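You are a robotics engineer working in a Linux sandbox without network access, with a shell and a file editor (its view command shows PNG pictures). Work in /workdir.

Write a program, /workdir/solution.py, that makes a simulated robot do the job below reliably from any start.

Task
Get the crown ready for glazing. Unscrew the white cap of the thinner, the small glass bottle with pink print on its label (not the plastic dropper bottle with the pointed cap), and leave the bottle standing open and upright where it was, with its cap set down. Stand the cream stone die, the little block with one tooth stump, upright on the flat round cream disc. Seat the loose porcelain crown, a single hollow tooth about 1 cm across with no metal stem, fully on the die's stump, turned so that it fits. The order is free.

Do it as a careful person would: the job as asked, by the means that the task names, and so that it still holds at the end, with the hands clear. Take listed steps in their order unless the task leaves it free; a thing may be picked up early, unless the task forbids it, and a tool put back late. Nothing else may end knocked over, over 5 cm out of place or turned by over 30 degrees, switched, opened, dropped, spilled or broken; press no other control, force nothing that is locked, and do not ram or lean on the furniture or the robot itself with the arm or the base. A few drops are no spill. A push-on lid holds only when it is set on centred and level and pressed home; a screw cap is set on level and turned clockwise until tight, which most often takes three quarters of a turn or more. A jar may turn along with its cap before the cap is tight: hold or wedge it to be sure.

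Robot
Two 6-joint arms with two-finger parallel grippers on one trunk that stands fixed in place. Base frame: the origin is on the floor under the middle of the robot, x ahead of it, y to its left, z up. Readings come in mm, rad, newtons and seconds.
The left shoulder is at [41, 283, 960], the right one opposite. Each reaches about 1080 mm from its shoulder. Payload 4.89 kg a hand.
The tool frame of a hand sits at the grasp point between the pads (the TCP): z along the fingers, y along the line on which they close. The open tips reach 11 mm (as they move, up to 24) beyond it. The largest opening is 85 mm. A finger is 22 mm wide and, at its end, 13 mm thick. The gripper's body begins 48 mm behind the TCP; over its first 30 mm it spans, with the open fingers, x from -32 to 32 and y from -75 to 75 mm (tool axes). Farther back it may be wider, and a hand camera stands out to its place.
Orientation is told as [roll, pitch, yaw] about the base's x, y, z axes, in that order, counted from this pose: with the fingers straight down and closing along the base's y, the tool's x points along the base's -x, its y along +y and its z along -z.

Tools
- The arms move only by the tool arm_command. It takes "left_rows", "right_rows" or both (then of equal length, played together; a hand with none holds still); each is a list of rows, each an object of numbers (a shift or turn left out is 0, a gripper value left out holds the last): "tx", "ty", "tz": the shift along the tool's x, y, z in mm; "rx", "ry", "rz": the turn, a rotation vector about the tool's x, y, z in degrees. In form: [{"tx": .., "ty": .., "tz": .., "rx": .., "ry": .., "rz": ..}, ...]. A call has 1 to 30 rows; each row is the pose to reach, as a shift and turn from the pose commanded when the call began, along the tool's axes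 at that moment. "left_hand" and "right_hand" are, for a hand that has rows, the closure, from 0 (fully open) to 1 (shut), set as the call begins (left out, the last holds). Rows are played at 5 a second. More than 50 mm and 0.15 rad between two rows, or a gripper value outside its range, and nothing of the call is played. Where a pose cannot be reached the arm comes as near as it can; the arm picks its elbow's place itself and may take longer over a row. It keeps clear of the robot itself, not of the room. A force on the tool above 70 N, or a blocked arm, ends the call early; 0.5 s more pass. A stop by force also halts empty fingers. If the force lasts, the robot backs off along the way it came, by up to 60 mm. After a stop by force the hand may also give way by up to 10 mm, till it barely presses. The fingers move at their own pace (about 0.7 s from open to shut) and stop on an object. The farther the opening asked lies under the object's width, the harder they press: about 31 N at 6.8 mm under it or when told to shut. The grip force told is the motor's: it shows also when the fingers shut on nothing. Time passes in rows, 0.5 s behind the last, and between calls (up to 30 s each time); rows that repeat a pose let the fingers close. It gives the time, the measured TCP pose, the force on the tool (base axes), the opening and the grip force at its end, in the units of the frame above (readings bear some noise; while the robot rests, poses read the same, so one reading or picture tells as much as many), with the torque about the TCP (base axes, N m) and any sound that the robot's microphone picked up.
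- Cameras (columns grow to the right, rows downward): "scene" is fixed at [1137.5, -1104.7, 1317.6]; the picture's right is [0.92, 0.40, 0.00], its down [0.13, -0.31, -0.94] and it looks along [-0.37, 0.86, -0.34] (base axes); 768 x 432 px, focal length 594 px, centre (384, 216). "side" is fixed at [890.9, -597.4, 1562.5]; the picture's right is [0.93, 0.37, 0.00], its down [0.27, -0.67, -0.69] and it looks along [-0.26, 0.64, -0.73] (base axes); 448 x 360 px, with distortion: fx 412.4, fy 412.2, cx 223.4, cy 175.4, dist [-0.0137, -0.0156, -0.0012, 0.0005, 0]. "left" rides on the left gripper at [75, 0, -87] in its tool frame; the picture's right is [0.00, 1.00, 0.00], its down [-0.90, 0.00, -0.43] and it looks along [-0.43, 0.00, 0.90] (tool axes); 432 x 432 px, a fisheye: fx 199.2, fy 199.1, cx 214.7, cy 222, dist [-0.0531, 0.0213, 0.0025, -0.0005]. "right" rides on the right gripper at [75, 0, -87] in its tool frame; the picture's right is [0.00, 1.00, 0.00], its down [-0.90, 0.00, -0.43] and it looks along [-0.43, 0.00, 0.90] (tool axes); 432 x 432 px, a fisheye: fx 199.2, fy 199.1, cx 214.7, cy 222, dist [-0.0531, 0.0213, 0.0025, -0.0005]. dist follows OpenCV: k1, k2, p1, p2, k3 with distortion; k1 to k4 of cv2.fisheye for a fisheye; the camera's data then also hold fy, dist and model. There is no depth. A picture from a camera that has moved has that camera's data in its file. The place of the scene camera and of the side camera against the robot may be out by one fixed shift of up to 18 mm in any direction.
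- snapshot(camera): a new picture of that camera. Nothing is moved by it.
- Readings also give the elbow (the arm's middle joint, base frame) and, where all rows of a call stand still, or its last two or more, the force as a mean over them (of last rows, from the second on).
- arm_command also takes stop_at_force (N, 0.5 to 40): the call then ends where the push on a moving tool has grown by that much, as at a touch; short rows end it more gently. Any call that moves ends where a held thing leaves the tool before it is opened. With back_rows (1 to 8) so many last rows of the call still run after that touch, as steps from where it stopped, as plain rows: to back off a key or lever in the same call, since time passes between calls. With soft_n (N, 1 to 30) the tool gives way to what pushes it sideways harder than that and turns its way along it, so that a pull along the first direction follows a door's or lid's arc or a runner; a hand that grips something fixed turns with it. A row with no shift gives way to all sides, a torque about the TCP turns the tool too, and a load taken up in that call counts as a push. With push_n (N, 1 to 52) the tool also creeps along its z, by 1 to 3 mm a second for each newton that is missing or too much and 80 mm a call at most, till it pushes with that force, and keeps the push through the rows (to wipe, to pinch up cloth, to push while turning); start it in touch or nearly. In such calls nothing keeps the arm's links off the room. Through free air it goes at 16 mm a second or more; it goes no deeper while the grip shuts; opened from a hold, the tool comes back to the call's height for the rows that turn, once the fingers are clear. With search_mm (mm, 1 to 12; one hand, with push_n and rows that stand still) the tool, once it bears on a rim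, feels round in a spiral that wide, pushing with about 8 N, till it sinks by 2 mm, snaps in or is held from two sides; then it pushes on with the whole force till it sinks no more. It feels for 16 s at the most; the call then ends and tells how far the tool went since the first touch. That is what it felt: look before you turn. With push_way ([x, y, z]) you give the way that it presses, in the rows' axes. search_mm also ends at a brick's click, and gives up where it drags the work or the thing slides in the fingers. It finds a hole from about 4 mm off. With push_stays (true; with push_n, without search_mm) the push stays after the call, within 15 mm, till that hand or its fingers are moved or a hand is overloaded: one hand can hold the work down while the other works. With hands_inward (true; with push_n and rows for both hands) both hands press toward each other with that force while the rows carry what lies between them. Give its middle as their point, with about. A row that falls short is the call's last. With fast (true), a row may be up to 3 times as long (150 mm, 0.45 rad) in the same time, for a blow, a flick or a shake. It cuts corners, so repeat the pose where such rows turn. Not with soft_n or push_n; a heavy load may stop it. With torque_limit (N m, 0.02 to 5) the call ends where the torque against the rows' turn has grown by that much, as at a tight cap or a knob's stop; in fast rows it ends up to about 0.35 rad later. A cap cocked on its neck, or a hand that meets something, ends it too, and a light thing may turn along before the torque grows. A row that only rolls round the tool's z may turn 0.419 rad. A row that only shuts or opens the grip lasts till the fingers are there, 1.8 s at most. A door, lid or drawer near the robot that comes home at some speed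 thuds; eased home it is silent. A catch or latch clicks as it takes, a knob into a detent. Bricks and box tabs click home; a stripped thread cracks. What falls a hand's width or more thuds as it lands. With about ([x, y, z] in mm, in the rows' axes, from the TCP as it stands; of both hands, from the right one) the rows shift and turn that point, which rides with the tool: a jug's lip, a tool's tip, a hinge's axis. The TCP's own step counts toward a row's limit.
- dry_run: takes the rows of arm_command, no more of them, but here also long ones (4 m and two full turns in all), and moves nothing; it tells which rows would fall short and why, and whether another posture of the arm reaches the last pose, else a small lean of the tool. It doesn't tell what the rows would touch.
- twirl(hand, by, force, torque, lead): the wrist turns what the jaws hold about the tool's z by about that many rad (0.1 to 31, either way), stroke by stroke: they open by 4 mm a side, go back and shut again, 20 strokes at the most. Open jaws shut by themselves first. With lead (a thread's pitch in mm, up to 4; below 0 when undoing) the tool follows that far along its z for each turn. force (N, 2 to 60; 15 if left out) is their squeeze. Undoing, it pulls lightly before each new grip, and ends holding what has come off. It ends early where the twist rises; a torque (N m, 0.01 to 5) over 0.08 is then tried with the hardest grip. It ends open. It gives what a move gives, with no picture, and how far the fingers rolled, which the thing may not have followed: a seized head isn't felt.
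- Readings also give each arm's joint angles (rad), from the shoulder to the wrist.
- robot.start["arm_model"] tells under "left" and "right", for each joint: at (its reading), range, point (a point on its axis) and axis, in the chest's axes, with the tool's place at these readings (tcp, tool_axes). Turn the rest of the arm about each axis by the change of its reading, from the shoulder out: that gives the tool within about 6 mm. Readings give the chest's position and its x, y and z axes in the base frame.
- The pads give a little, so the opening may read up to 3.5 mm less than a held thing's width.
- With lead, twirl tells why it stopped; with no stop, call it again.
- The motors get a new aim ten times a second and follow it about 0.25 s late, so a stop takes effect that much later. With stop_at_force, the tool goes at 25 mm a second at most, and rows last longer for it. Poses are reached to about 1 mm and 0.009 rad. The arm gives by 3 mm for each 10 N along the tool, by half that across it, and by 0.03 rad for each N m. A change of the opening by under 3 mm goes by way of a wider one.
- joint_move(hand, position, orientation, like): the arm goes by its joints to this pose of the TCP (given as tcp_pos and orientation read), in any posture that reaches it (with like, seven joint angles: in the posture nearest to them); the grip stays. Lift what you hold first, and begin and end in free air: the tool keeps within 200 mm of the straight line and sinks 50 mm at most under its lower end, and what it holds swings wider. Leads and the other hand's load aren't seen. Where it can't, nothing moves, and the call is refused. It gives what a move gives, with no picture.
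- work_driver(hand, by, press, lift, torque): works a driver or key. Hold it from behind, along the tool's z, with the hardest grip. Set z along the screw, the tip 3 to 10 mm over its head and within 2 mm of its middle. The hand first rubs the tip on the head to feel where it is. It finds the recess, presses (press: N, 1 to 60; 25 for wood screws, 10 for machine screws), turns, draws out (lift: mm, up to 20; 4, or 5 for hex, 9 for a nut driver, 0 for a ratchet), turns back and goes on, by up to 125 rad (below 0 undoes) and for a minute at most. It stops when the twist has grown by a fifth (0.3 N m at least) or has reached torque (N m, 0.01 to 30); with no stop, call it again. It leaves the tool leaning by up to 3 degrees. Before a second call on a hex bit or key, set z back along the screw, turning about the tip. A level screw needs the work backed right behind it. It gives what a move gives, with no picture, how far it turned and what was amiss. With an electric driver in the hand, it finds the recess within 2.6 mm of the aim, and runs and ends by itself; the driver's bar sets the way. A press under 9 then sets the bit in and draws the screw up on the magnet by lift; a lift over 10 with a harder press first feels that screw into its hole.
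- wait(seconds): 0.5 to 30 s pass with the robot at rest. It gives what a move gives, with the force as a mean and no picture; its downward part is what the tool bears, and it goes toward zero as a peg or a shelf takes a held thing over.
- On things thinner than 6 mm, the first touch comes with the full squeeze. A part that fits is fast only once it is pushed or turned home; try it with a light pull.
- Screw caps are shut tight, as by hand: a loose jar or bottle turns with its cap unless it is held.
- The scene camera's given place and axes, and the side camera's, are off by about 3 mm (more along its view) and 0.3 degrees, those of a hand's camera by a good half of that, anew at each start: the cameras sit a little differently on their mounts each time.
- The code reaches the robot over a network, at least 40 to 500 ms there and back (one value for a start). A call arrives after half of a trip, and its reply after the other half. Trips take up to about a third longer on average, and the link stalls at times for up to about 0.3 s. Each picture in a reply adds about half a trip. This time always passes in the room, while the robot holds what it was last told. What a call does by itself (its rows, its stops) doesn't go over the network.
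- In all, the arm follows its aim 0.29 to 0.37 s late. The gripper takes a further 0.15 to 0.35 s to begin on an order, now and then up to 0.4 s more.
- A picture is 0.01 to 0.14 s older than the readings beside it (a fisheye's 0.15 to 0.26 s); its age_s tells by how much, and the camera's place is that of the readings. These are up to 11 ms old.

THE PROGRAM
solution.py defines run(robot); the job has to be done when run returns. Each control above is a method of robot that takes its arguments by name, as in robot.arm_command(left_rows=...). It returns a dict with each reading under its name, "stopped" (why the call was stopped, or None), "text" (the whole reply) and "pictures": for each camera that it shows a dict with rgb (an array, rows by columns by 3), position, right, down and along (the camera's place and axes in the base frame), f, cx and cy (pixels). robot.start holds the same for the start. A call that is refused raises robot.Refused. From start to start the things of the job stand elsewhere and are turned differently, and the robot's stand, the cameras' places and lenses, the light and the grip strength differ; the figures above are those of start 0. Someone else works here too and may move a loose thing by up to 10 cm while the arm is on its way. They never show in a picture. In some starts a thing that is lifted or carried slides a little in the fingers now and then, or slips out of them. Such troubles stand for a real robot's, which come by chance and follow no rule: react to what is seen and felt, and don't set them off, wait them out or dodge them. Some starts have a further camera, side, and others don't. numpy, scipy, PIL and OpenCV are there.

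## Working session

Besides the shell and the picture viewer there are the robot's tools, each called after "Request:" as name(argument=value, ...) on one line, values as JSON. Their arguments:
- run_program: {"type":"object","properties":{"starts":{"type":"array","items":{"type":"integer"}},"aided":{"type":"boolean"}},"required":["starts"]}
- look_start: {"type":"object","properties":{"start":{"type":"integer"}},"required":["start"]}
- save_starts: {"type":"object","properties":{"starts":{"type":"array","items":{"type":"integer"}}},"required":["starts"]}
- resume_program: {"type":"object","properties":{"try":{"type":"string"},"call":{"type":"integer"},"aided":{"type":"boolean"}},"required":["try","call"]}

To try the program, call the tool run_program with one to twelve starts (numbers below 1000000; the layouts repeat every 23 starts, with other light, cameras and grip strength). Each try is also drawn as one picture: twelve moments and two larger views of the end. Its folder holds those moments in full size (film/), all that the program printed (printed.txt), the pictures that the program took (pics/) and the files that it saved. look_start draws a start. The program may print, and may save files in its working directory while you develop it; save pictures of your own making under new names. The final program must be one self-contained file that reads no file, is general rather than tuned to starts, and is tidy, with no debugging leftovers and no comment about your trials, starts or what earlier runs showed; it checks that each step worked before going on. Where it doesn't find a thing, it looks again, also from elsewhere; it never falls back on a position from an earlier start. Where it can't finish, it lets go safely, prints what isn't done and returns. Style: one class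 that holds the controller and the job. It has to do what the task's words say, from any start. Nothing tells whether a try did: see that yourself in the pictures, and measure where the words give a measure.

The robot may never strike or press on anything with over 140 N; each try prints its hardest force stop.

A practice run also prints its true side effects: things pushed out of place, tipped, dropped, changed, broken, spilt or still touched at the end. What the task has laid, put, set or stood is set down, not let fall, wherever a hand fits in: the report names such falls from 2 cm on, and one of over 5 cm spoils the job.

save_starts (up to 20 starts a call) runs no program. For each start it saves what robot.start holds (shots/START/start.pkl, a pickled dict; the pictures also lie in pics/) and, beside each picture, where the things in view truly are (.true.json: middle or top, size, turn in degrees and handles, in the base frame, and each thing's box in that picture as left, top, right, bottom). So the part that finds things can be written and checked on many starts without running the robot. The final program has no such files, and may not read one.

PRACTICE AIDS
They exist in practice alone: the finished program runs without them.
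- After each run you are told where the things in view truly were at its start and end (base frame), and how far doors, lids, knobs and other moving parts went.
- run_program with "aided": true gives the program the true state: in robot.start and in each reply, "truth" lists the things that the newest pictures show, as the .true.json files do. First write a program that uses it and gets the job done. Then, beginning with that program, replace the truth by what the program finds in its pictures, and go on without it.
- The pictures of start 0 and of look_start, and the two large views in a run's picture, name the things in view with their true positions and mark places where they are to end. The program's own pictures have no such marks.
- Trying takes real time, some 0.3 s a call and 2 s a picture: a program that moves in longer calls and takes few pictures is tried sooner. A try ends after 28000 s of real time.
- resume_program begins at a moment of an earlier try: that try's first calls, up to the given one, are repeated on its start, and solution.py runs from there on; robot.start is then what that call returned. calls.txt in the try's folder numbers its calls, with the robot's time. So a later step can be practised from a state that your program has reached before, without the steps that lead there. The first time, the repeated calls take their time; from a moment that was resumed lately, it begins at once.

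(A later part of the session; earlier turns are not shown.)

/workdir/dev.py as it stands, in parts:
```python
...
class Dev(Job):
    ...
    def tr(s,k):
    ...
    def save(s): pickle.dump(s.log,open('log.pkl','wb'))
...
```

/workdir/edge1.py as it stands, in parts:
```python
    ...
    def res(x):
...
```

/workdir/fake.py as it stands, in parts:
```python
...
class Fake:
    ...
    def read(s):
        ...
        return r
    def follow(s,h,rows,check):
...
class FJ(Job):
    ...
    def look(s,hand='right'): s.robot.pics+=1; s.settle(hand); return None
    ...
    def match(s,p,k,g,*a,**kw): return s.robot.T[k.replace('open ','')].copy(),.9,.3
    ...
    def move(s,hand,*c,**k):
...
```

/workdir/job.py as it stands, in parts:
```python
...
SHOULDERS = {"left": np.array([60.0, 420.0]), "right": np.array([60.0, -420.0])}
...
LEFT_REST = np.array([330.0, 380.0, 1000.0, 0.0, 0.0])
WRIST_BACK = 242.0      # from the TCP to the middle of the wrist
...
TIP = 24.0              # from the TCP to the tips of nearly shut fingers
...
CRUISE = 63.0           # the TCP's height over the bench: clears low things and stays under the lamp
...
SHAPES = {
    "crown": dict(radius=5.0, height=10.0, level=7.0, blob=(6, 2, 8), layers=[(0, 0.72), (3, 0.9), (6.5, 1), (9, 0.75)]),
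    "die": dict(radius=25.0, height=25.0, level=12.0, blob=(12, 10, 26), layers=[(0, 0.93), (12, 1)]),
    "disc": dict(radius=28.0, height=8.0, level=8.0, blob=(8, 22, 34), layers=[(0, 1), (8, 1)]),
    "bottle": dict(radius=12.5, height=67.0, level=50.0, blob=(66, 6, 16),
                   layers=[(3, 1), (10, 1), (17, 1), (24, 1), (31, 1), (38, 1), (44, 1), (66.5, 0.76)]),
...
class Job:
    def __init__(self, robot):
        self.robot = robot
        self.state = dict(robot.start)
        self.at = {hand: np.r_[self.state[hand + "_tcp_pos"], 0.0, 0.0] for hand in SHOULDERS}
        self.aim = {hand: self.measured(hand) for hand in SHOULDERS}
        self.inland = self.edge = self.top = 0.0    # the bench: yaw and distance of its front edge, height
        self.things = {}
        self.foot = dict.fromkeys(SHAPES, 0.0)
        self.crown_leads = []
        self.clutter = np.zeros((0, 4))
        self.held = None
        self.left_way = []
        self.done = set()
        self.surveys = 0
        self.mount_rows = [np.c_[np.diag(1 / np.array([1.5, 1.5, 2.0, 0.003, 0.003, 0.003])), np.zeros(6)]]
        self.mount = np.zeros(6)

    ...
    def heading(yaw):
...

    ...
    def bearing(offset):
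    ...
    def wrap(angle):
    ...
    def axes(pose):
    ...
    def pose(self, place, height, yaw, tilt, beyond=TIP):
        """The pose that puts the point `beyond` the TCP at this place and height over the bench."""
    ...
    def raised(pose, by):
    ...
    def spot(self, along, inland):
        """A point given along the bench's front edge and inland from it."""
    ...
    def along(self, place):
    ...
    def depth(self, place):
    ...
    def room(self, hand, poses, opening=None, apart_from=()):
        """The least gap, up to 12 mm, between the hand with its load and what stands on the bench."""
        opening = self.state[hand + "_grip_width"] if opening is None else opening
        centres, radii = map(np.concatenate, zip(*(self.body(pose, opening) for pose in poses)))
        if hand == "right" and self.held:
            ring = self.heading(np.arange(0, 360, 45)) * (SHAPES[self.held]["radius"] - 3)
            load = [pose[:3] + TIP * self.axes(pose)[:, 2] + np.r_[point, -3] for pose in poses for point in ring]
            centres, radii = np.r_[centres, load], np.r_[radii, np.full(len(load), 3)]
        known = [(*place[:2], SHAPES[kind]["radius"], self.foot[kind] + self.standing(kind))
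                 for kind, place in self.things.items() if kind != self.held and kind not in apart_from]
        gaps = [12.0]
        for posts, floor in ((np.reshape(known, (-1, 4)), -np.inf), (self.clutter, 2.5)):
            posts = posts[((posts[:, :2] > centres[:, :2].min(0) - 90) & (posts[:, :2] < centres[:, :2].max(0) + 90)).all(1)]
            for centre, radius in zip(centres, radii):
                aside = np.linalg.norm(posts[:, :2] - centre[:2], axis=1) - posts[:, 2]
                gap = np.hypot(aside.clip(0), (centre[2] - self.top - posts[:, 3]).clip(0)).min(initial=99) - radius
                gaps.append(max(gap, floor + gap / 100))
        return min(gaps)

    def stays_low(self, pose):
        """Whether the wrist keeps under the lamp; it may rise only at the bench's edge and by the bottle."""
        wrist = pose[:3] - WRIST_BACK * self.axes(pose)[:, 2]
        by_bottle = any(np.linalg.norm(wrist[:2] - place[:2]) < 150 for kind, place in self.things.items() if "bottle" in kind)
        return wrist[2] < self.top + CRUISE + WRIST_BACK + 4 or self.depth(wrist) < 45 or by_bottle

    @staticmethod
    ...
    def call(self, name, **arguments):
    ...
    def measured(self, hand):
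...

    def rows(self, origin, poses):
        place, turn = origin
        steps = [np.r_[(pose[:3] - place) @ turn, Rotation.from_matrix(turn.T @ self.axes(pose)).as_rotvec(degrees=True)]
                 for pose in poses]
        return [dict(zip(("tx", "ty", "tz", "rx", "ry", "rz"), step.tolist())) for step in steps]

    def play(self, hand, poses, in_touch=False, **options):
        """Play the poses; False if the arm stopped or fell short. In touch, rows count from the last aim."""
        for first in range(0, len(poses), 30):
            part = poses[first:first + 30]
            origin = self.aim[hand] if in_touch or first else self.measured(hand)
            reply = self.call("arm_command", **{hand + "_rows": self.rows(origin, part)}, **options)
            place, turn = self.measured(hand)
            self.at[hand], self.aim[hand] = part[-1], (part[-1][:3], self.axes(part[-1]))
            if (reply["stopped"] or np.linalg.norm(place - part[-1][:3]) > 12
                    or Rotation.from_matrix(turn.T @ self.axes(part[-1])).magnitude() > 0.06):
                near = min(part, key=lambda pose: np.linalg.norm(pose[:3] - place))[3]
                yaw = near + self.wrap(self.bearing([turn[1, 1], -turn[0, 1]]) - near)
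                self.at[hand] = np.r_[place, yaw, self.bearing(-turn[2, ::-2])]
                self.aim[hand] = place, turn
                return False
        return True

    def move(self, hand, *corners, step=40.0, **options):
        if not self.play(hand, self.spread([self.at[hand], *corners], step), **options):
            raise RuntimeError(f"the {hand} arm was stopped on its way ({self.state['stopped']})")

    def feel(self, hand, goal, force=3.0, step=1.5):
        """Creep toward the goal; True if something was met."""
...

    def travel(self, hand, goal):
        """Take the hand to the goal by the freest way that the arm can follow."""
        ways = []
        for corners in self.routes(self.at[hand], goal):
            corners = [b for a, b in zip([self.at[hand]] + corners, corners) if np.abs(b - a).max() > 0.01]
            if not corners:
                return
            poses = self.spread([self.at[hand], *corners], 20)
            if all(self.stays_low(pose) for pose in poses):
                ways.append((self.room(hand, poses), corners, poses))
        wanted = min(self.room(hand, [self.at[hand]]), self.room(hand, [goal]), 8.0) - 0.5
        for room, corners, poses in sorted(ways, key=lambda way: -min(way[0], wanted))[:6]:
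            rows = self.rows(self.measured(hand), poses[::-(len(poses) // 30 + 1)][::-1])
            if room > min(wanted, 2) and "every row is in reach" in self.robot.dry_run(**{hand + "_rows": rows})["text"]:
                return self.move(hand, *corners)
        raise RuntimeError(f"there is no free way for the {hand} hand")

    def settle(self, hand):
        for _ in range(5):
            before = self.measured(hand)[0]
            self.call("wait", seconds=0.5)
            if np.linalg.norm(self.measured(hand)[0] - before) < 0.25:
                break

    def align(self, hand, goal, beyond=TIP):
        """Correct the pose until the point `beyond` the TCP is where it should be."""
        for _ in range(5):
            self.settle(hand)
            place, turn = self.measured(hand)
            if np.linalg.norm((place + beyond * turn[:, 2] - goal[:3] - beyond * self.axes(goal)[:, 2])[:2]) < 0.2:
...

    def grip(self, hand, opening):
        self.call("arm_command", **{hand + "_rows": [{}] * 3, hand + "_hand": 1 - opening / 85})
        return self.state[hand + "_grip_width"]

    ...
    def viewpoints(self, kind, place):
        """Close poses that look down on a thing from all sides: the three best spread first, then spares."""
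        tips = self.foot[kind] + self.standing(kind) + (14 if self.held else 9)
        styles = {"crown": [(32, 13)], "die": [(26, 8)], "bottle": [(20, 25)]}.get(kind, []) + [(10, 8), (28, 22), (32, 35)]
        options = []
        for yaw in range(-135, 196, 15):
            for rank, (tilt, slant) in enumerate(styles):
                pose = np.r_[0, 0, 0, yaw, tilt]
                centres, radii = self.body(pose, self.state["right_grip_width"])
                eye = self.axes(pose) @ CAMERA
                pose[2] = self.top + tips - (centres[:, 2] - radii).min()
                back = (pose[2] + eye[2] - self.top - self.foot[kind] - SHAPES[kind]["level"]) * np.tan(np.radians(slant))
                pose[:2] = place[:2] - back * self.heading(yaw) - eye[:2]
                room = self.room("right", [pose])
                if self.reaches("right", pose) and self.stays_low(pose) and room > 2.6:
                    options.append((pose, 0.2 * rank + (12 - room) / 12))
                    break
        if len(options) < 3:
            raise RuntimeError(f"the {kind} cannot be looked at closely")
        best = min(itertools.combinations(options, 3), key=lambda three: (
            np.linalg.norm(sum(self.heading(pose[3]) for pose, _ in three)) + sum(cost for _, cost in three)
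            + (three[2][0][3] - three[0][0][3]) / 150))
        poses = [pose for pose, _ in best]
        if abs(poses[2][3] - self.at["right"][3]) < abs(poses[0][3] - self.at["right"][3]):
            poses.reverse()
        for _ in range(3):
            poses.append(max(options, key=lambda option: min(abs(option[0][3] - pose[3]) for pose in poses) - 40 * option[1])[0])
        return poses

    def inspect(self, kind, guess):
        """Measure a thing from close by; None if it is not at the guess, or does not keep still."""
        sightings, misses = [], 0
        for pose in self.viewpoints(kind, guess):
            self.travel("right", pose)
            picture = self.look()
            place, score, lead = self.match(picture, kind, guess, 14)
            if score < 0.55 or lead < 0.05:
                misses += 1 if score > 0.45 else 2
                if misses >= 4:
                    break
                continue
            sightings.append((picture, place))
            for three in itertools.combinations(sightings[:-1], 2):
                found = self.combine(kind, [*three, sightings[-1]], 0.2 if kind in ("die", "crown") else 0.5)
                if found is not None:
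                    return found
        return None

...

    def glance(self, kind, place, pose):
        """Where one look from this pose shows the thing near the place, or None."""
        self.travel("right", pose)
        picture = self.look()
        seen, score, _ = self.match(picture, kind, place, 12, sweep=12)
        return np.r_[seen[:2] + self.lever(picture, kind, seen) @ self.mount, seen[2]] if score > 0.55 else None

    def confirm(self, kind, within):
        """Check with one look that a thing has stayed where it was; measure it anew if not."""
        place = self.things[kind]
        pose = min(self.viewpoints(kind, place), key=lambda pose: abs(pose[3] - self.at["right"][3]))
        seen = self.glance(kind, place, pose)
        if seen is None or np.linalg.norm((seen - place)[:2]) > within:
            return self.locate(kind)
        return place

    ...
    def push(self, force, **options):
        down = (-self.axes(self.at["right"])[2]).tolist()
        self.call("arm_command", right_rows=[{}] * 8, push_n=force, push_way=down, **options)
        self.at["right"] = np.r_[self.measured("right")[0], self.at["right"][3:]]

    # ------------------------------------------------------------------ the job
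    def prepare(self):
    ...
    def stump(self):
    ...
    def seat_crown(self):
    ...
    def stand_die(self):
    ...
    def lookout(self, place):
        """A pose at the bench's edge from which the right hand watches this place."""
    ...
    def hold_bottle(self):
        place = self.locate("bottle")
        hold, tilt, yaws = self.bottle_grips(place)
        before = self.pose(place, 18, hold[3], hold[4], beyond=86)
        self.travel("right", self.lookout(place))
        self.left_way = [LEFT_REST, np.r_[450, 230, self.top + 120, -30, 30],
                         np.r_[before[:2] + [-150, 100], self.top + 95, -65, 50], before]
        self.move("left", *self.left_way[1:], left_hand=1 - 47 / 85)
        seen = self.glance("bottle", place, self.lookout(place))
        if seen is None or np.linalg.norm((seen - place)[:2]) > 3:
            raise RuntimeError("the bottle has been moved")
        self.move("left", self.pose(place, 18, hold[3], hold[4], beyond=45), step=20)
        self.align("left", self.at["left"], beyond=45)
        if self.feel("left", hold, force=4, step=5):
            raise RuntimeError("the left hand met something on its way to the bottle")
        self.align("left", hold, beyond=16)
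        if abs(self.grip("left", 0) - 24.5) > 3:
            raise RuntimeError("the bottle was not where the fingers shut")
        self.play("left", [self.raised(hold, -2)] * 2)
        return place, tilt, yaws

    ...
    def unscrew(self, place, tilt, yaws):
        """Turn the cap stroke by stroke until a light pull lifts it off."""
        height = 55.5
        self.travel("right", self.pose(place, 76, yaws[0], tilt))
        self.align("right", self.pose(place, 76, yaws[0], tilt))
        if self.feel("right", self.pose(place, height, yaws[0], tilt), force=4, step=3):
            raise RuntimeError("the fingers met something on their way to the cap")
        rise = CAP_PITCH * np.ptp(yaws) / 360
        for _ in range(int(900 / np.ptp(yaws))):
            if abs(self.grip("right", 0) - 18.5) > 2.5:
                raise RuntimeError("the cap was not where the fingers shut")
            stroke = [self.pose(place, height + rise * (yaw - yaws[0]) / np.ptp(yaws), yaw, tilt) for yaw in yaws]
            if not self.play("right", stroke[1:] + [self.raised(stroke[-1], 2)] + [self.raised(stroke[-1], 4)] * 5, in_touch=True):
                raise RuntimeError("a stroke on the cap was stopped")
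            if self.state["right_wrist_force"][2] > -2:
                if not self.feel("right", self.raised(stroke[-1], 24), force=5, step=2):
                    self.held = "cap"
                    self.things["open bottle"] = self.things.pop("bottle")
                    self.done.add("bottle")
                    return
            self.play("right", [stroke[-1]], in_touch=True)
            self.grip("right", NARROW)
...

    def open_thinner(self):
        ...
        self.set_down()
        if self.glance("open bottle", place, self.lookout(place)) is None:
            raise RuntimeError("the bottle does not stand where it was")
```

```bash
cd /workdir && python - <<'EOF'
s=open('job.py').read()
def rep(a,b,n=1):
    global s
    assert s.count(a)>=1,a
    s=s.replace(a,b)
rep("""            ring = self.heading(np.arange(0, 360, 45)) * (SHAPES[self.held]["radius"] - 3)
""","""            ring = self.heading(np.arange(0, 720, 45)) * (SHAPES[self.held]["radius"] - 3) * np.repeat([[1], [0.4]], 8, axis=0)
""")
rep('''        """Whether the wrist keeps under the lamp; it may rise only at the bench's edge and by the bottle."""
        wrist = pose[:3] - WRIST_BACK * self.axes(pose)[:, 2]
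        by_bottle = any(np.linalg.norm(wrist[:2] - place[:2]) < 150 for kind, place in self.things.items() if "bottle" in kind)
        return wrist[2] < self.top + CRUISE + WRIST_BACK + 4 or self.depth(wrist) < 45 or by_bottle
''','''        """Whether the wrist keeps under the lamp; it may rise only at the bench's edge, the bottle and the disc."""
        wrist = pose[:3] - WRIST_BACK * self.axes(pose)[:, 2]
        return wrist[2] < self.top + CRUISE + WRIST_BACK + 4 or self.depth(wrist) < 45 or any(
            np.linalg.norm(wrist[:2] - place[:2]) < {"bottle": 150, "open bottle": 150, "disc": 90}.get(kind, 0)
            for kind, place in self.things.items())
''')
rep('''    def travel(self, hand, goal):
        """Take the hand to the goal by the freest way that the arm can follow."""
''','''    def try_travel(self, hand, goal):
        """Take the hand to the goal by the freest way that the arm can follow; False if there is none."""
''')
rep("""            if not corners:
                return
""","""            if not corners:
                return True
""")
rep("""                return self.move(hand, *corners)
        raise RuntimeError(f"there is no free way for the {hand} hand")
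""","""                self.move(hand, *corners)
                return True
        return False

    def travel(self, hand, goal):
        if not self.try_travel(hand, goal):
            raise RuntimeError(f"there is no free way for the {hand} hand")
""")
rep("pose = np.r_[0, 0, 0, yaw, tilt]","pose = np.r_[0.0, 0.0, 0.0, yaw, tilt]")
rep("""            self.travel("right", pose)
            picture = self.look()
            place, score, lead = self.match(picture, kind, guess, 14)
""","""            if not self.try_travel("right", pose):
                continue
            picture = self.look()
            place, score, lead = self.match(picture, kind, guess, 14)
""")
rep('''    def glance(self, kind, place, pose):
        """Where one look from this pose shows the thing near the place, or None."""
        self.travel("right", pose)
        picture = self.look()
''','''    def glance(self, kind, place):
        """Where one look from here shows the thing near the place, or None."""
        picture = self.look()
''')
rep('''        pose = min(self.viewpoints(kind, place), key=lambda pose: abs(pose[3] - self.at["right"][3]))
        seen = self.glance(kind, place, pose)
''','''        poses = sorted(self.viewpoints(kind, place), key=lambda pose: abs(pose[3] - self.at["right"][3]))
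        seen = self.glance(kind, place) if any(self.try_travel("right", pose) for pose in poses) else None
''')
rep('''seen = self.glance("bottle", place, self.lookout(place))''','''seen = self.glance("bottle", place)''')
rep('''        if self.glance("open bottle", place, self.lookout(place)) is None:
''','''        self.travel("right", self.lookout(place))
        if self.glance("open bottle", place) is None:
''')
rep('''        self.left_way = [LEFT_REST, np.r_[450, 230, self.top + 120, -30, 30],
                         np.r_[before[:2] + [-150, 100], self.top + 95, -65, 50], before]
''','''        along, depth = self.along(before), self.depth(before)
        self.left_way = [LEFT_REST, np.r_[self.spot(along - 420, 50), self.top + 120, hold[3] + 60, 30],
                         np.r_[self.spot(along - 180, depth - 35), self.top + 95, hold[3] + 25, 50], before]
''')
rep("        height = 55.5\n","        height = 53.3 + 11 * np.sin(np.radians(tilt))\n")
open('job.py','w').write(s)
EOF
cat >> dev.py <<'EOF'
    def align(s,hand,goal,beyond=TIP):
        s.res=[]; s.al=(hand,goal,beyond); super().align(hand,goal,beyond); s.al=None
        print('align',s.res)
    al=None
    def settle(s,hand):
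        super().settle(hand)
        if s.al:
            p,R=s.measured(hand); h,g,b=s.al; s.res.append((p+b*R[:,2]-g[:3]-b*s.axes(g)[:,2]).round(1).tolist())
EOF
cat > d3.py <<'EOF'

def run(robot):
    j=Dev(robot)
    np.set_printoptions(precision=2,suppress=True,linewidth=170)
    try:
        j.prepare()
        j.seat_crown()
        print('seated',j.tr('crown'),j.tr('die'))
        j.tag='seated'
        for p in j.viewpoints('die',j.things['die'])[:2]:
            j.travel('right',p); j.look()
        j.stand_die()
        j.tag='ondisc'
        for p in j.viewpoints('die',j.things['die'])[:3]:
            j.travel('right',p); j.look()
        j.open_thinner()
    except RuntimeError as e: print('FAIL',e)
    finally: j.save()
EOF
cat job.py dev.py d3.py > solution.py; (python -u fake.py 0 5 11 12 13 17 18 19 20 4 > fake.out 2>&1 &)
```

```text
(no output)
```

Request:
run_program(starts=[14], aided=true)

```text
start 14: the program ran to its end; ended at 490 s after 281 calls; force stops 0; side effects: none; picture: runs/012_start14/film.png
truly, at the start (base frame, mm): thinner bottle middle [849.0, -28.0, 792.0], turned -45.0 degrees; stone die middle [635.0, -7.0, 773.0], turned -32.0 degrees; flat firing disc middle [730.0, -107.0, 764.0], turned -14.0 degrees; lamp head middle [695.0, 186.0, 1257.0], turned to -0.0 degrees (shut 0.0, open 35.0); syringe cap middle [636.0, 303.0, 767.0], turned 137.0 degrees; glaze syringe middle [673.0, 268.0, 767.0], turned 137.0 degrees; porcelain crown middle [700.0, 106.0, 765.0], turned -45.0 degrees; ceramic-tipped tweezers leaf middle [688.0, 281.0, 767.0], turned to 4.5 degrees (shut 0.0, open 4.0); ceramic-tipped tweezers middle [694.0, 280.0, 761.0], turned -45.0 degrees; syringe plunger middle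 [730.0, 214.0, 767.0], slid to -0.0 (shut 0.0, open 45.0); shade tab middle [634.0, 382.0, 767.0], turned 5.0 degrees; shade tab middle [784.0, 152.0, 762.0], turned 46.0 degrees; shade tab middle [643.0, 384.0, 767.0], turned 5.0 degrees; shade tab middle [653.0, 386.0, 767.0], turned 5.0 degrees; shade tab middle [662.0, 384.0, 767.0], turned 5.0 degrees; shade guide middle [706.0, 367.0, 766.0], turned 5.0 degrees
truly, at the end (base frame, mm): thinner bottle middle [848.0, -27.0, 792.0], turned -45.0 degrees; stone die middle [727.0, -109.0, 781.0], turned -15.0 degrees; flat firing disc middle [731.0, -107.0, 764.0], turned -14.0 degrees; porcelain crown middle [719.0, -104.0, 791.0], turned -15.0 degrees; lid middle [817.0, 27.0, 767.0], turned -17.0 degrees; shade tab middle [866.0, 73.0, 762.0], turned 33.0 degrees; blue spatula middle [954.0, -15.0, 762.0], turned 132.0 degrees; shade tab middle [876.0, 90.0, 762.0], turned 55.0 degrees; lower lamp arm middle [565.0, 548.0, 1046.0], turned to -0.0 degrees (shut 0.0, open 25.0); shade tab middle [784.0, 152.0, 762.0], turned 46.0 degrees; paper tissue middle [981.0, 73.0, 768.0]; blue spatula middle [999.0, 73.0, 771.0], turned 71.0 degrees; paper tissue middle [1009.0, 79.0, 769.0]; locking tweezers leaf middle [1076.0, -132.0, 768.0], turned to 4.5 degrees (shut 0.0, open 4.0); glass slab middle [1004.0, 88.0, 763.0], turned -52.0 degrees; locking tweezers middle [1072.0, -133.0, 761.0], turned 134.0 degrees
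truly, parts that move: lamp head turns from 0 (shut) to 35 (open) degrees: -0 at the start, -0 to -0 on the way, -0 at the end; ceramic-tipped tweezers leaf turns from 0 (shut) to 4 (open) degrees: 4.5 at the start, 4.5 to 4.5 on the way, 4.5 at the end; syringe plunger slides from 0 (shut) to 45 (open) mm: -0 at the start, -0 to -0 on the way, -0 at the end; lower lamp arm turns from 0 (shut) to 25 (open) degrees: -0 at the start, -0 to -0 on the way, -0 at the end; lamp swivel turns from 0 (shut) to 100 (open) degrees: -0 at the start, -0 to -0 on the way, -0 at the end; powder jar lid turns from 0 (shut) to 170 (open) degrees: 128 at the start, 128 to 128 on the way, 128 at the end; locking tweezers leaf turns from 0 (shut) to 4 (open) degrees: 4.5 at the start, 4.5 to 4.5 on the way, 4.5 at the end; tweezers slide lock slides from 0 (shut) to 80 (open) mm: 0 at the start, 0 to 0 on the way, 0 at the end
118.7
grip right 10.2 [699.7 106.1 785.4  46.1   0. ]
align [[-0.1, -0.3, 0.9], [0.5, 0.6, 0.0], [-0.1, -0.7, -0.2], [-0.2, -0.2, 1.0], [0.0, -0.5, -0.1]]
feel insert True over goal 2.4 F [-0.1, 0.2, -0.4] t 147.7
push 10 {} tips [630.26   3.01  17.7 ] F [-1.2, -0.3, 9.0] None | 
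grip right 0.0 [629.4   0.8 824.9  58.3   0. ]
feel press_crown True over goal 6.9 F [-0.4, 0.1, 0.7] t 160.5
push 12 {} tips [629.2    2.14  27.4 ] F [-2.1, -0.5, 12.9] None | 
press 27.4
seated [630.   3. 783. -33.   0.] [636.  -5. 773. -32.   0.]
  m die -135 [633.2  -3.9 -32.1] 0.9 0.38
  m die -15 [636.   -8.8 -32.3] 0.86 0.34
  m die 105 [638.7  -4.  -32.2] 0.83 0.26
inspect die [635.96  -5.51 -32.22] true [636.  -5. 773. -32.   0.] mount [ 2.8  0.2 -1.5 -0.5  1.2  1.9] t 207.8
align [[0.5, -1.0, 0.3], [-0.2, 1.1, -0.6], [0.2, -0.1, 0.3], [0.1, -0.3, -0.6], [-0.1, 1.1, 0.8]]
feel pick False over goal -0.6 F [-0.6, 1.1, -0.2] t 231.3
grip right 37.2 [637.4  -6.1 786.4 140.8   0. ]
align [[0.2, 1.2, 1.1], [0.4, 0.1, 0.0], [0.4, 0.2, -0.1], [-0.0, -0.9, 0.0], [-0.5, -0.2, -0.2]]
feel stand_die True over goal 3.8 F [0.6, -0.8, -0.1] t 257.5
grip right 0.1 [ 719.  -102.8  832.9  160.     0. ]
feel press_crown True over goal 6.7 F [-0.1, 0.3, 0.9] t 270.4
push 8 {} tips [ 720.2  -103.76   35.2 ] F [-0.6, 0.6, 7.2] None | 
press 27.2
  m bottle -90 [844.8 -28.6   5.5] 0.98 0.98
  m bottle 30 [849.7 -30.6   3.1] 0.79 0.79
  m bottle 150 [849.3 -26.    0.2] 0.55 0.55
  m bottle -30 [846.6 -30.8   1.6] 0.95 0.95
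inspect bottle [847.85 -28.15   5.49] true [849. -28. 792. -45.   0.] mount [ 2.8  0.2 -1.4 -0.4  1.4  1.8] t 330.4
align [[-0.9, 0.6, 0.6], [-0.3, -0.3, 0.9], [0.9, 0.1, -0.7], [-0.3, -0.3, 0.3], [0.4, 1.1, 0.4]]
feel hold_bottle False over goal 0.32 F [0.9, 0.4, -0.2] t 358.2
align [[-0.5, -0.9, 0.1], [0.3, -0.8, 0.1], [0.2, 0.6, 0.3], [0.2, 0.5, 0.2], [0.1, 0.6, 0.3]]
grip left 24.6 [845.7 -16.1 788.2 -80.   50. ]
align [[-0.8, -0.5, -1.3], [0.4, 0.2, 0.3], [0.4, 0.2, 0.3], [0.7, -0.7, 0.3], [-0.7, 0.0, -0.8]]
feel unscrew False over goal 0.74 F [0.3, -0.6, 1.7] t 390.1
grip right 18.1 [845.7 -32.7 839.   65.   12. ]
grip right 18.6 [845.7 -32.7 839.4  65.   12. ]
grip right 18.5 [845.7 -32.7 839.8  65.   12. ]
grip right 18.2 [845.7 -32.7 840.3  65.   12. ]
grip right 18.4 [845.7 -32.7 840.7  65.   12. ]
grip right 18.5 [845.7 -32.7 841.1  65.   12. ]
feel unscrew False over goal -0.45 F [0.8, 0.1, -0.2] t 463.3
feel set_down True over goal 2.24 F [0.9, 0.3, -0.2] t 479.1
```

View /workdir/runs/012_start14/film.png

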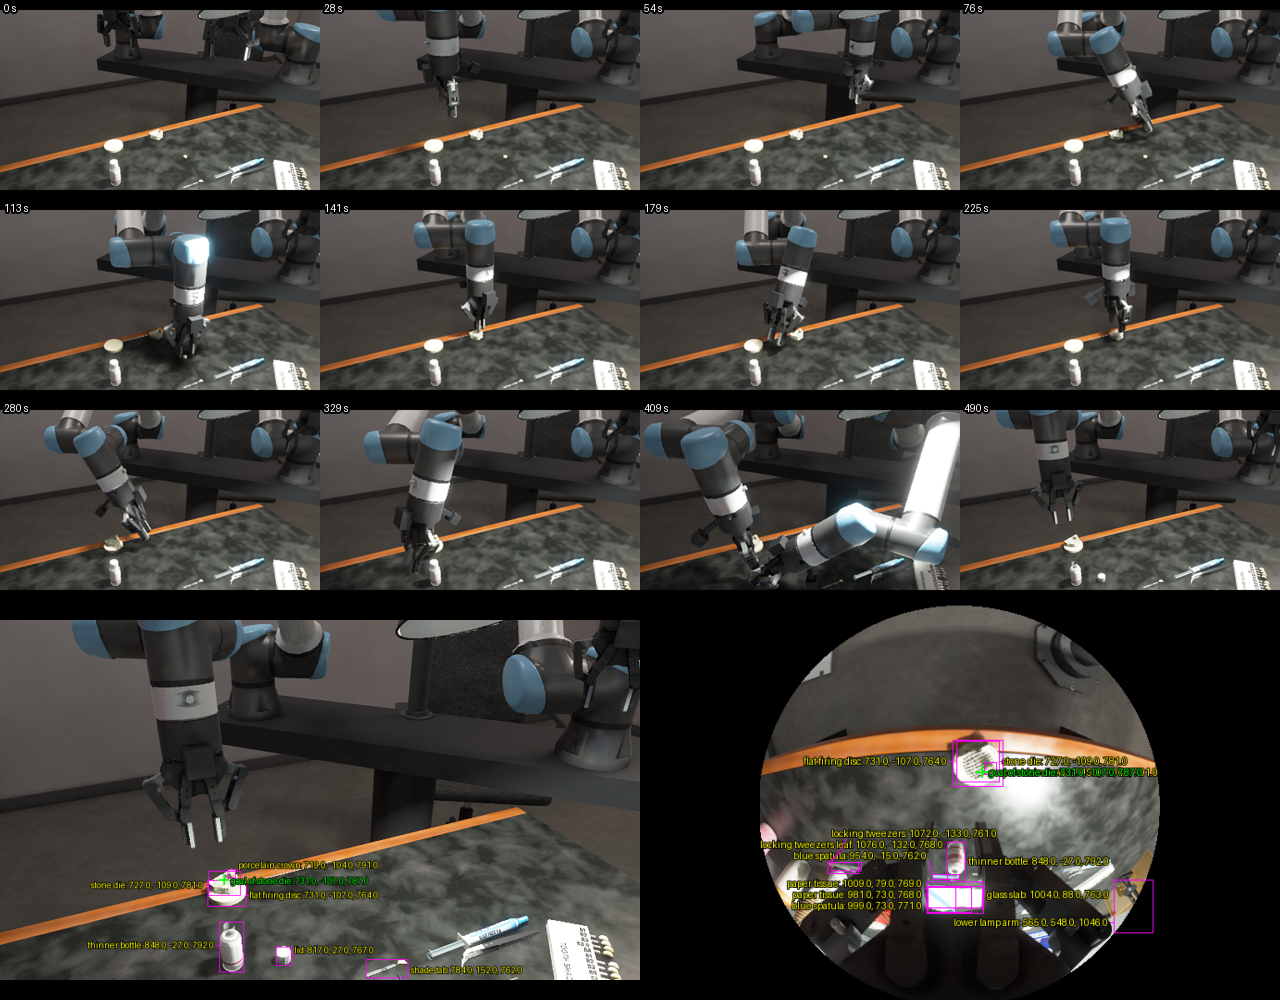

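```bash
cd /workdir; cat fake.out | cut -c1-260; head -14 runs/012_start14/printed.txt; cat vis.py mont.py
```

```text
0  {'crown': [45.0, 0.0], 'die': [44.0, 10.0], 'cap': (12, 75, 145, -70)} lamp {'left': (70, 'prepare', [499.0, 236.0, 1092.0]), 'right': (34, 'seat_crown', [665.0, 71.0, 806.0])} arms (47, 'open_thinner') t 223 calls 138 pics 22 cpu 28
5  {'crown': [-45.0, 10.0], 'die': [31.0, 10.0], 'cap': (12, 45, 100, -100)} lamp {'left': (65, 'open_thinner', [708.0, 209.0, 855.0]), 'right': (30, 'seat_crown', [698.0, 179.0, 807.0])} arms (47, 'open_thinner') t 216 calls 138 pics 22 cpu 30
11  {'crown': [-45.0, 0.0], 'die': [91.0, 10.0], 'cap': (12, 75, 145, -70)} lamp {'left': (51, 'prepare', [510.0, 207.0, 1049.0]), 'right': (34, 'seat_crown', [665.0, 71.0, 806.0])} arms (47, 'open_thinner') t 222 calls 138 pics 22 cpu 21
12  {'crown': [45.0, 0.0], 'die': [41.0, 0.0], 'cap': (12, 75, 145, -70)} lamp {'left': (92, 'prepare', [481.0, 267.0, 1016.0]), 'right': (18, 'seat_crown', [665.0, 70.0, 823.0])} arms (47, 'open_thinner') t 232 calls 136 pics 22 cpu 22
13  {'crown': [-45.0, 0.0], 'die': [-84.0, 0.0], 'cap': (12, 75, 145, -70)} lamp {'left': (52, 'prepare', [510.0, 208.0, 1058.0]), 'right': (18, 'seat_crown', [665.0, 71.0, 823.0])} arms (47, 'open_thinner') t 218 calls 135 pics 22 cpu 27
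17  {'crown': [-45.0, 0.0], 'die': [77.0, 0.0], 'cap': (12, 75, 130, -70)} lamp {'left': (98, 'prepare', [499.0, 234.0, 1060.0]), 'right': (17, 'seat_crown', [693.0, 92.0, 823.0])} arms (47, 'open_thinner') t 213 calls 138 pics 22 cpu 25
18  {'crown': [45.0, 0.0], 'die': [46.0, 0.0], 'cap': (12, 75, 145, -70)} lamp {'left': (96, 'prepare', [431.0, 192.0, 1017.0]), 'right': (34, 'seat_crown', [630.0, 106.0, 806.0])} arms (47, 'open_thinner') t 221 calls 136 pics 22 cpu 30
19  {'crown': [-45.0, 0.0], 'die': [61.0, 0.0], 'cap': (12, 75, 130, -70)} lamp {'left': (56, 'prepare', [550.0, 279.0, 1014.0]), 'right': (17, 'seat_crown', [693.0, 92.0, 823.0])} arms (47, 'open_thinner') t 210 calls 136 pics 22 cpu 32
20  {'crown': [45.0, 0.0], 'die': [-56.0, 0.0], 'cap': (18, 45, 90, -100)} lamp {'left': (55, 'open_thinner', [743.0, 174.0, 855.0]), 'right': (34, 'seat_crown', [736.0, 141.0, 806.0])} arms (54, 'open_thinner') t 202 calls 136 pics 22 cpu 26
4  {'crown': [45.0, 0.0], 'die': [-58.0, 0.0], 'cap': (12, 75, 145, -70)} lamp {'left': (58, 'prepare', [505.0, 223.0, 1066.0]), 'right': (34, 'seat_crown', [665.0, 141.0, 806.0])} arms (47, 'open_thinner') t 220 calls 137 pics 22 cpu 32
feel touch_bench True over goal 59.9 F [-0.3, -0.1, 0.1] t 44.4
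survey {'crown': [-2.0, 0.0], 'die': [-3.0, -2.0], 'disc': [-3.0, -1.0], 'bottle': [-2.0, -0.0]} t 46.1
  m die -135 [632.4  -5.6 -31.5] 0.89 0.39
  m die -15 [635.1 -10.2 -32. ] 0.87 0.36
  m die 105 [637.7  -5.6 -31.6] 0.82 0.27
inspect die [635.07  -7.1  -31.68] true [635.  -7. 773. -32.   0.] mount [ 2.8 -0.5 -0.6  0.2  0.7  0.7] t 78.3
  m crown 120 [701.5 108.2 -45.2] 0.82 0.08
  m crown 0 [700.6 103.2 -43.5] 0.88 0.22
  m crown -120 [696.9 107.2 -43. ] 0.78 0.1
inspect crown [699.65 106.06 -43.9 ] true [700. 106. 765. -45.   0.] mount [ 2.8  0.2 -1.5 -0.5  1.   1.2] t 103.9
align [[-0.2, -0.1, 0.7], [-0.0, -0.2, 0.7]]
feel pick False over goal -1.4 F [-0.3, 0.6, -0.4] t 118.7
grip right 10.2 [699.7 106.1 785.4  46.1   0. ]
align [[-0.1, -0.3, 0.9], [0.5, 0.6, 0.0], [-0.1, -0.7, -0.2], [-0.2, -0.2, 1.0], [0.0, -0.5, -0.1]]
import numpy as np, cv2, pickle
from mont import mont
def project(pic,P):
    P=np.asarray(P,float); d=P-pic['position']
    x=d@pic['right']; y=d@pic['down']; z=d@pic['along']
    fy=pic.get('fy',pic['f'])
    if pic.get('model')=='fisheye':
        r=np.hypot(x,y); th=np.arctan2(r,z); k=pic['dist']; t2=th*th
        td=th*(1+t2*(k[0]+t2*(k[1]+t2*(k[2]+t2*k[3])))); s=td/np.maximum(r,1e-9)
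        return np.stack([pic['cx']+pic['f']*x*s,pic['cy']+fy*y*s],-1)
    x=x/z;y=y/z
    if 'dist' in pic:
        k1,k2,p1,p2,k3=pic['dist']; r2=x*x+y*y; g=1+r2*(k1+r2*(k2+r2*k3))
        x,y=x*g+2*p1*x*y+p2*(r2+2*x*x),y*g+p1*(r2+2*y*y)+2*p2*x*y
    return np.stack([pic['cx']+pic['f']*x,pic['cy']+fy*y],-1)
def zoom(pic,P,half=15,n=300,interp=cv2.INTER_CUBIC):
    P=np.asarray(P,float); a=P-pic['position']; a/=np.linalg.norm(a)
    r=np.cross(a,[0,0,1.]) if abs(a[2])<0.97 else pic['right']-a*(pic['right']@a); r/=np.linalg.norm(r); d=np.cross(a,r)
    g=np.linspace(-half,half,n); G=P+g[None,:,None]*r+g[:,None,None]*d
    uv=project(pic,G).astype(np.float32)
    return cv2.remap(np.ascontiguousarray(pic['rgb'][...,::-1]),uv[...,0],uv[...,1],interp)
def label(im,t):
    cv2.putText(im,str(t),(3,14),0,0.45,(0,255,255),1); return im
def ray(pic,uv):
    uv=np.asarray(uv,float); x=(uv[...,0]-pic['cx'])/pic['f']; y=(uv[...,1]-pic['cy'])/pic.get('fy',pic['f'])
    if pic.get('model')=='fisheye':
        td=np.hypot(x,y); th=td.copy(); k=pic['dist']
        for _ in range(8):
            t2=th*th; th=td/(1+t2*(k[0]+t2*(k[1]+t2*(k[2]+t2*k[3]))))
        s=np.sin(th)/np.maximum(td,1e-9); x,y,z=x*s,y*s,np.cos(th)
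    else: z=np.ones_like(x)
    d=x[...,None]*pic['right']+y[...,None]*pic['down']+z[...,None]*pic['along']
    return d/np.linalg.norm(d,axis=-1,keepdims=True)
def zpt(pic,P,half,n,u,v):
    P=np.asarray(P,float); a=P-pic['position']; a/=np.linalg.norm(a)
    r=np.cross(a,[0,0,1.]) if abs(a[2])<0.97 else pic['right']-a*(pic['right']@a); r/=np.linalg.norm(r); d=np.cross(a,r)
    g=lambda k:-half+2*half*k/(n-1)
    X=P+g(u)*r+g(v)*d-pic['position']; return X/np.linalg.norm(X)
def tri(os,ds):
    A=sum(np.eye(3)-np.outer(d,d) for d in ds); b=sum((np.eye(3)-np.outer(d,d))@o for o,d in zip(os,ds))
    X=np.linalg.solve(A,b); return X,[np.linalg.norm(np.cross(X-o,d)) for o,d in zip(os,ds)]
def ortho(pic,c,yaw=0,half=15,n=300,interp=cv2.INTER_CUBIC):
    # image right = local +x, image up = local +y
    g=np.linspace(-half,half,n); a=np.radians(yaw); ex=np.array([np.cos(a),np.sin(a),0]); ey=np.array([-np.sin(a),np.cos(a),0])
    G=np.asarray(c,float)+g[None,:,None]*ex-g[:,None,None]*ey
    uv=project(pic,G).astype(np.float32)
    return cv2.remap(np.ascontiguousarray(pic['rgb'][...,::-1]),uv[...,0],uv[...,1],interp)
def nz(im,p=99): return cv2.convertScaleAbs(im,alpha=240/np.percentile(im,p))
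from scipy.spatial.transform import Rotation as Rot
def fix(pic,c):
    p=dict(pic); M=np.stack([pic['right'],pic['down'],pic['along']],1)
    p['position']=pic['position']+M@c[:3]; M=M@Rot.from_rotvec(c[3:6]).as_matrix()
    p['right'],p['down'],p['along']=M.T; return p
def draw(pic,im,P,col=(0,255,0),s=1):
    for u,v in project(pic,P): cv2.circle(im,(int(round((u+.5)*s-.5)),int(round((v+.5)*s-.5))),1,col,-1)
import sys, cv2, numpy as np
def mont(files, out, cols=2, scale=1.0):
    ims=[cv2.imread(f) if isinstance(f,str) else f for f in files]
    h=max(i.shape[0] for i in ims); w=max(i.shape[1] for i in ims)
    rows=(len(ims)+cols-1)//cols
    M=np.zeros((rows*h,cols*w,3),np.uint8)
    for k,i in enumerate(ims):
        M[k//cols*h:k//cols*h+i.shape[0],k%cols*w:k%cols*w+i.shape[1]]=i
    if scale!=1: M=cv2.resize(M,None,fx=scale,fy=scale,interpolation=cv2.INTER_CUBIC if scale>1 else cv2.INTER_AREA)
    cv2.imwrite(out,M)
if __name__=='__main__':
    mont(sys.argv[4:],sys.argv[1],int(sys.argv[2]),float(sys.argv[3]))
```

```bash
cd /workdir && awk '$2>128 && $2<152' runs/012_start14/calls.txt | tr '\n' ';'; cat > d4.py <<'EOF'

def run(robot):
    j=Dev(robot); np.set_printoptions(precision=2,suppress=True,linewidth=170)
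    j.top=760; j.inland=45; j.edge=426
    p0,R0=j.measured('right'); j.at['right']=np.r_[p0,58.3,0]; print(p0)
    cmd=np.zeros(3)
    def go(d,n=3,**k):
        nonlocal cmd
        r=j.call('arm_command',right_rows=[dict(zip(('tx','ty','tz'),map(float,np.array(d)*min(1,(i+1)/2)))) for i in range(n)],**k)
        cmd=cmd+d; a=(j.measured('right')[0]-p0)@R0-cmd
        j.call('wait',seconds=1); p,R=j.measured('right')
        print(d,n,a,(p-p0)@R0-cmd,Rotation.from_matrix(R0.T@R).as_rotvec()*1000)
    go([0,0,-10])
    for i in range(6): go([0,0,3*(-1)**i])
    for i in range(3): go([0,0,0])
    for i in range(4): go([0,0,3*(-1)**i],10)
    for i in range(4): go([0.3,0,0])
    for i in range(4): go([0,1,0])
    for i in range(4): go([0,0,3*(-1)**i],stop_at_force=4)
EOF
cat job.py dev.py d4.py > solution.py
```

```text
72 128.3 s dry_run;73 130.2 s arm_command;74 131.1 s arm_command;75 132.3 s wait;76 133.4 s arm_command;77 134.6 s wait;78 135.8 s arm_command;79 137.0 s wait;80 138.1 s arm_command;81 139.3 s wait;82 140.4 s arm_command;83 141.6 s wait;84 142.8 s arm_command;85 147.7 s arm_command;86 150.1 s arm_command;
```

Request:
resume_program(try="012_start14", call=75, aided=true)

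```text
start 14: the program ran to its end; ended at 216 s after 52 calls; force stops 0; side effects: crown is still touched; picture: runs/013_start14/film.png
truly, at the start (base frame, mm): thinner bottle middle [849.0, -28.0, 792.0], turned -45.0 degrees; stone die middle [635.0, -7.0, 773.0], turned -32.0 degrees; flat firing disc middle [730.0, -107.0, 764.0], turned -14.0 degrees; lamp head middle [695.0, 186.0, 1257.0], turned to -0.0 degrees (shut 0.0, open 35.0); syringe cap middle [636.0, 303.0, 767.0], turned 137.0 degrees; glaze syringe middle [673.0, 268.0, 767.0], turned 137.0 degrees; porcelain crown middle [700.0, 106.0, 765.0], turned -45.0 degrees; ceramic-tipped tweezers leaf middle [688.0, 281.0, 767.0], turned to 4.5 degrees (shut 0.0, open 4.0); ceramic-tipped tweezers middle [694.0, 280.0, 761.0], turned -45.0 degrees; syringe plunger middle [730.0, 214.0, 767.0], slid to -0.0 (shut 0.0, open 45.0); shade tab middle [634.0, 382.0, 767.0], turned 5.0 degrees; shade tab middle [784.0, 152.0, 762.0], turned 46.0 degrees; shade tab middle [643.0, 384.0, 767.0], turned 5.0 degrees; shade tab middle [653.0, 386.0, 767.0], turned 5.0 degrees; shade tab middle [662.0, 384.0, 767.0], turned 5.0 degrees; shade guide middle [706.0, 367.0, 766.0], turned 5.0 degrees
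truly, at the end (base frame, mm): thinner bottle middle [849.0, -28.0, 792.0], turned -45.0 degrees; stone die middle [635.0, -7.0, 773.0], turned -32.0 degrees; flat firing disc middle [730.0, -107.0, 764.0], turned -14.0 degrees; porcelain crown middle [625.0, 2.0, 806.0], turned -33.0 degrees; lid middle [849.0, -28.0, 820.0], turned -45.0 degrees; shade tab middle [784.0, 152.0, 762.0], turned 46.0 degrees; syringe plunger middle [730.0, 214.0, 767.0], slid to -0.0 (shut 0.0, open 45.0); shade tab middle [866.0, 73.0, 762.0], turned 33.0 degrees; shade tab middle [876.0, 90.0, 762.0], turned 55.0 degrees; glaze syringe middle [673.0, 268.0, 767.0], turned 137.0 degrees; ceramic-tipped tweezers leaf middle [688.0, 281.0, 767.0], turned to 4.5 degrees (shut 0.0, open 4.0); ceramic-tipped tweezers middle [694.0, 280.0, 761.0], turned -45.0 degrees; lower lamp arm middle [565.0, 548.0, 1046.0], turned to -0.0 degrees (shut 0.0, open 25.0); thin glaze brush middle [792.0, 247.0, 762.0], turned -47.0 degrees; syringe cap middle [636.0, 303.0, 767.0], turned 137.0 degrees; stain brush middle [887.0, 220.0, 783.0], turned 31.0 degrees
truly, parts that move: lamp head turns from 0 (shut) to 35 (open) degrees: -0 at the start, -0 to -0 on the way, -0 at the end; ceramic-tipped tweezers leaf turns from 0 (shut) to 4 (open) degrees: 4.5 at the start, 4.5 to 4.5 on the way, 4.5 at the end; syringe plunger slides from 0 (shut) to 45 (open) mm: -0 at the start, -0 to -0 on the way, -0 at the end; lower lamp arm turns from 0 (shut) to 25 (open) degrees: -0 at the start, -0 to -0 on the way, -0 at the end; lamp swivel turns from 0 (shut) to 100 (open) degrees: -0 at the start, -0 to -0 on the way, -0 at the end; powder jar lid turns from 0 (shut) to 170 (open) degrees: 128 at the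 start, 128 to 128 on the way, 128 at the end
[629.9   1.2 813.9]
[0, 0, -10] 3 [ 0.28  0.11 -0.3 ] [ 0.28  0.11 -0.4 ] [0.   2.   0.01]
[0, 0, 3] 3 [ 0.02  0.26 -1.5 ] [ 0.02  0.26 -1.5 ] [0.   2.   0.01]
[0, 0, -3] 3 [ 0.21  0.39 -1.5 ] [ 0.21  0.39 -1.5 ] [0.   2.   0.01]
[0, 0, 3] 3 [ 0.11  0.2  -1.4 ] [ 0.11  0.2  -1.4 ] [0.   2.   0.01]
[0, 0, -3] 3 [ 0.13  0.44 -1.4 ] [ 0.13  0.44 -1.4 ] [0.   2.   0.01]
[0, 0, 3] 3 [ 0.16  0.29 -1.2 ] [ 0.16  0.29 -1.2 ] [0.   2.   0.01]
[0, 0, -3] 3 [ 0.26  0.47 -0.6 ] [ 0.26  0.47 -0.6 ] [0.   2.   0.01]
[0, 0, 0] 3 [ 0.26  0.47 -0.6 ] [ 0.26  0.47 -0.6 ] [0.   2.   0.01]
[0, 0, 0] 3 [ 0.26  0.47 -0.6 ] [ 0.26  0.47 -0.6 ] [0.   2.   0.01]
[0, 0, 0] 3 [ 0.26  0.47 -0.6 ] [ 0.26  0.47 -0.6 ] [0.   2.   0.01]
[0, 0, 3] 10 [ 0.85 -0.5  -0.5 ] [ 0.85 -0.5  -0.5 ] [0.   2.   0.01]
[0, 0, -3] 10 [ 0.87 -0.26 -0.5 ] [ 0.87 -0.26 -0.5 ] [0.   2.   0.01]
[0, 0, 3] 10 [ 0.9  -0.41 -1.5 ] [ 0.9  -0.41 -1.5 ] [0.   2.   0.01]
[0, 0, -3] 10 [ 0.73 -0.3  -0.7 ] [ 0.78 -0.21 -0.7 ] [0.   2.   0.01]
[0.3, 0, 0] 3 [ 0.81 -0.06 -1.7 ] [ 0.81 -0.06 -1.7 ] [0.   2.   0.01]
[0.3, 0, 0] 3 [ 0.51 -0.06 -1.7 ] [ 0.51 -0.06 -1.7 ] [0.   2.   0.01]
[0.3, 0, 0] 3 [ 0.21 -0.06 -1.7 ] [ 0.21 -0.06 -1.7 ] [0.   2.   0.01]
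[0.3, 0, 0] 3 [-0.09 -0.06 -1.7 ] [-0.09 -0.06 -1.7 ] [0.   2.   0.01]
[0, 1, 0] 3 [-0.24  0.21 -1.5 ] [-0.24  0.21 -1.5 ] [0.   2.   0.01]
[0, 1, 0] 3 [ 0.85 -0.17 -1.49] [ 0.94 -0.22 -1.49] [0.   2.   0.01]
[0, 1, 0] 3 [ 1.03  0.25 -1.79] [ 1.03  0.25 -1.79] [0.   2.   0.01]
[0, 1, 0] 3 [ 0.37 -0.1  -1.48] [ 0.37 -0.1  -1.48] [0.   2.   0.01]
[0, 0, 3] 3 [ 0.31  0.16 -1.28] [ 0.31  0.16 -1.38] [0.   2.   0.01]
[0, 0, -3] 3 [ 0.36  0.26 -1.68] [ 0.36  0.26 -1.58] [0.   2.   0.01]
[0, 0, 3] 3 [ 0.22  0.21 -1.18] [ 0.22  0.21 -1.18] [0.   2.   0.01]
[0, 0, -3] 3 [-0.05  0.16 -1.58] [-0.05  0.16 -1.48] [0.   2.   0.01]
```

```bash
cd /workdir && python - <<'EOF'
import re
s=open('job.py').read()
def rep(a,b,n=1):
    global s
    assert s.count(a)>=1,a
    s=s.replace(a,b)
rep("""        self.aim = {hand: self.measured(hand) for hand in SHOULDERS}
""","""        self.aim = {hand: self.measured(hand) for hand in SHOULDERS}    # what rows are counted from
        self.rests = dict.fromkeys(SHOULDERS, 0)
""")
rep("""    def rows(self, origin, poses):
        place, turn = origin
""","""    def rows(self, hand, poses):
        place, turn = self.aim[hand]
""")
a=s.index("    def play(self"); b=s.index("    def move(self")
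s=s[:a]+'''    def take_reading(self, hand):
        """Go on from where the hand is, after it has been stopped or has given way."""
        place, turn = self.aim[hand] = self.measured(hand)
        yaw = self.at[hand][3] + self.wrap(self.bearing([turn[1, 1], -turn[0, 1]]) - self.at[hand][3])
        self.at[hand], self.rests[hand] = np.r_[place, yaw, self.bearing(-turn[2, ::-2])], 0

    def play(self, hand, poses, **options):
        """Play the poses; False if the arm stopped or fell short."""
        for first in range(0, len(poses), 30):
            part = poses[first:first + 30]
            reply = self.call("arm_command", **{hand + "_rows": self.rows(hand, part)}, **options)
            place, turn = self.measured(hand)
            if (reply["stopped"] or np.linalg.norm(place - part[-1][:3]) > 12
                    or Rotation.from_matrix(turn.T @ self.axes(part[-1])).magnitude() > 0.06):
                self.at[hand] = min(part, key=lambda pose: np.linalg.norm(pose[:3] - place)
                                    + 100 * np.linalg.norm(self.axes(pose) - turn))
                self.take_reading(hand)
                return False
            self.at[hand], self.aim[hand] = part[-1], (part[-1][:3], self.axes(part[-1]))
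        return True

'''+s[b:]
rep("rows = self.rows(self.measured(hand), poses[","rows = self.rows(hand, poses[")
a=s.index("    def settle(self"); b=s.index("    def grip(self")
s=s[:a]+'''    def settle(self, hand):
        """Let the hand come to rest in free air, and average its small misses into the aim."""
        for _ in range(5):
            before = self.measured(hand)[0]
            self.call("wait", seconds=0.5)
            if np.linalg.norm(self.measured(hand)[0] - before) < 0.25:
                break
        self.rests[hand] = min(self.rests[hand] + 1, 5)
        (place, turn), (aim, aimed) = self.measured(hand), self.aim[hand]
        self.aim[hand] = aim + (place - aim) / self.rests[hand], turn if self.rests[hand] == 1 else aimed

'''+s[b:]
s=re.sub(r'self\.align\("(\w+)",.*\)\n',r'self.settle("\1")\n',s)
rep(", in_touch=True","")
rep("""        self.at["right"] = np.r_[self.measured("right")[0], self.at["right"][3:]]
""","""        self.take_reading("right")
""")
open('job.py','w').write(s)
d=open('dev.py').read(); d=d[:d.index("    def align(")]; open('dev.py','w').write(d)
EOF
grep -n "settle\|align" job.py; cat > d4.py <<'EOF'

def run(robot):
    j=Dev(robot); np.set_printoptions(precision=2,suppress=True,linewidth=170)
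    j.top=760; j.inland=45; j.edge=426; j.at['right'][3]=58; j.take_reading('right')
    j.things['die']=np.array([635.07,-7.1,-31.68]); j.held='crown'
    seat=np.r_[j.stump(),760+24+18.1,58.3,0]
    for z in (11,16,11,16): j.move('right',j.raised(seat,z)); j.settle('right')
    for off in ([3.5,0,0],[0,2.5,0],[-2.5,0,0],[0,0,90],[0,0,30],[0,0,-20],[1.5,0,0],[0,-1.5,0]):
        g=seat+np.r_[off[:2],0,off[2],0]
        j.move('right',j.raised(g,11)); j.settle('right')
        j.feel('right',j.raised(g,-3),force=4,step=0.7)
        print(off,'at',j.measured('right')[0]-seat[:3],j.state['text'][:90].replace('\n',' '))
        j.call('snapshot',camera='right'); print('   ',j.tr('die'),j.tr('crown'))
        j.move('right',j.raised(j.at['right'],13),step=5); j.settle('right')
        j.call('snapshot',camera='right'); print('   ',j.tr('die'),j.tr('crown'))
        if j.tr('die')[2]>775: break
        d=j.tr('die')
        if np.linalg.norm(d[:2]-j.things['die'][:2])>0.9 or abs(d[3]-j.things['die'][2])>2:
            j.things['die']=d[[0,1,3]]; seat=np.r_[j.stump(),760+24+18.1,d[3]+90,0]
EOF
cat job.py dev.py d4.py > solution.py
```

```text
246:    def settle(self, hand):
264:        self.settle(hand)
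645:        self.settle("right")
751:        self.settle("right")
788:        self.settle("right")
834:        self.settle("left")
837:        self.settle("left")
855:        self.settle("right")
```

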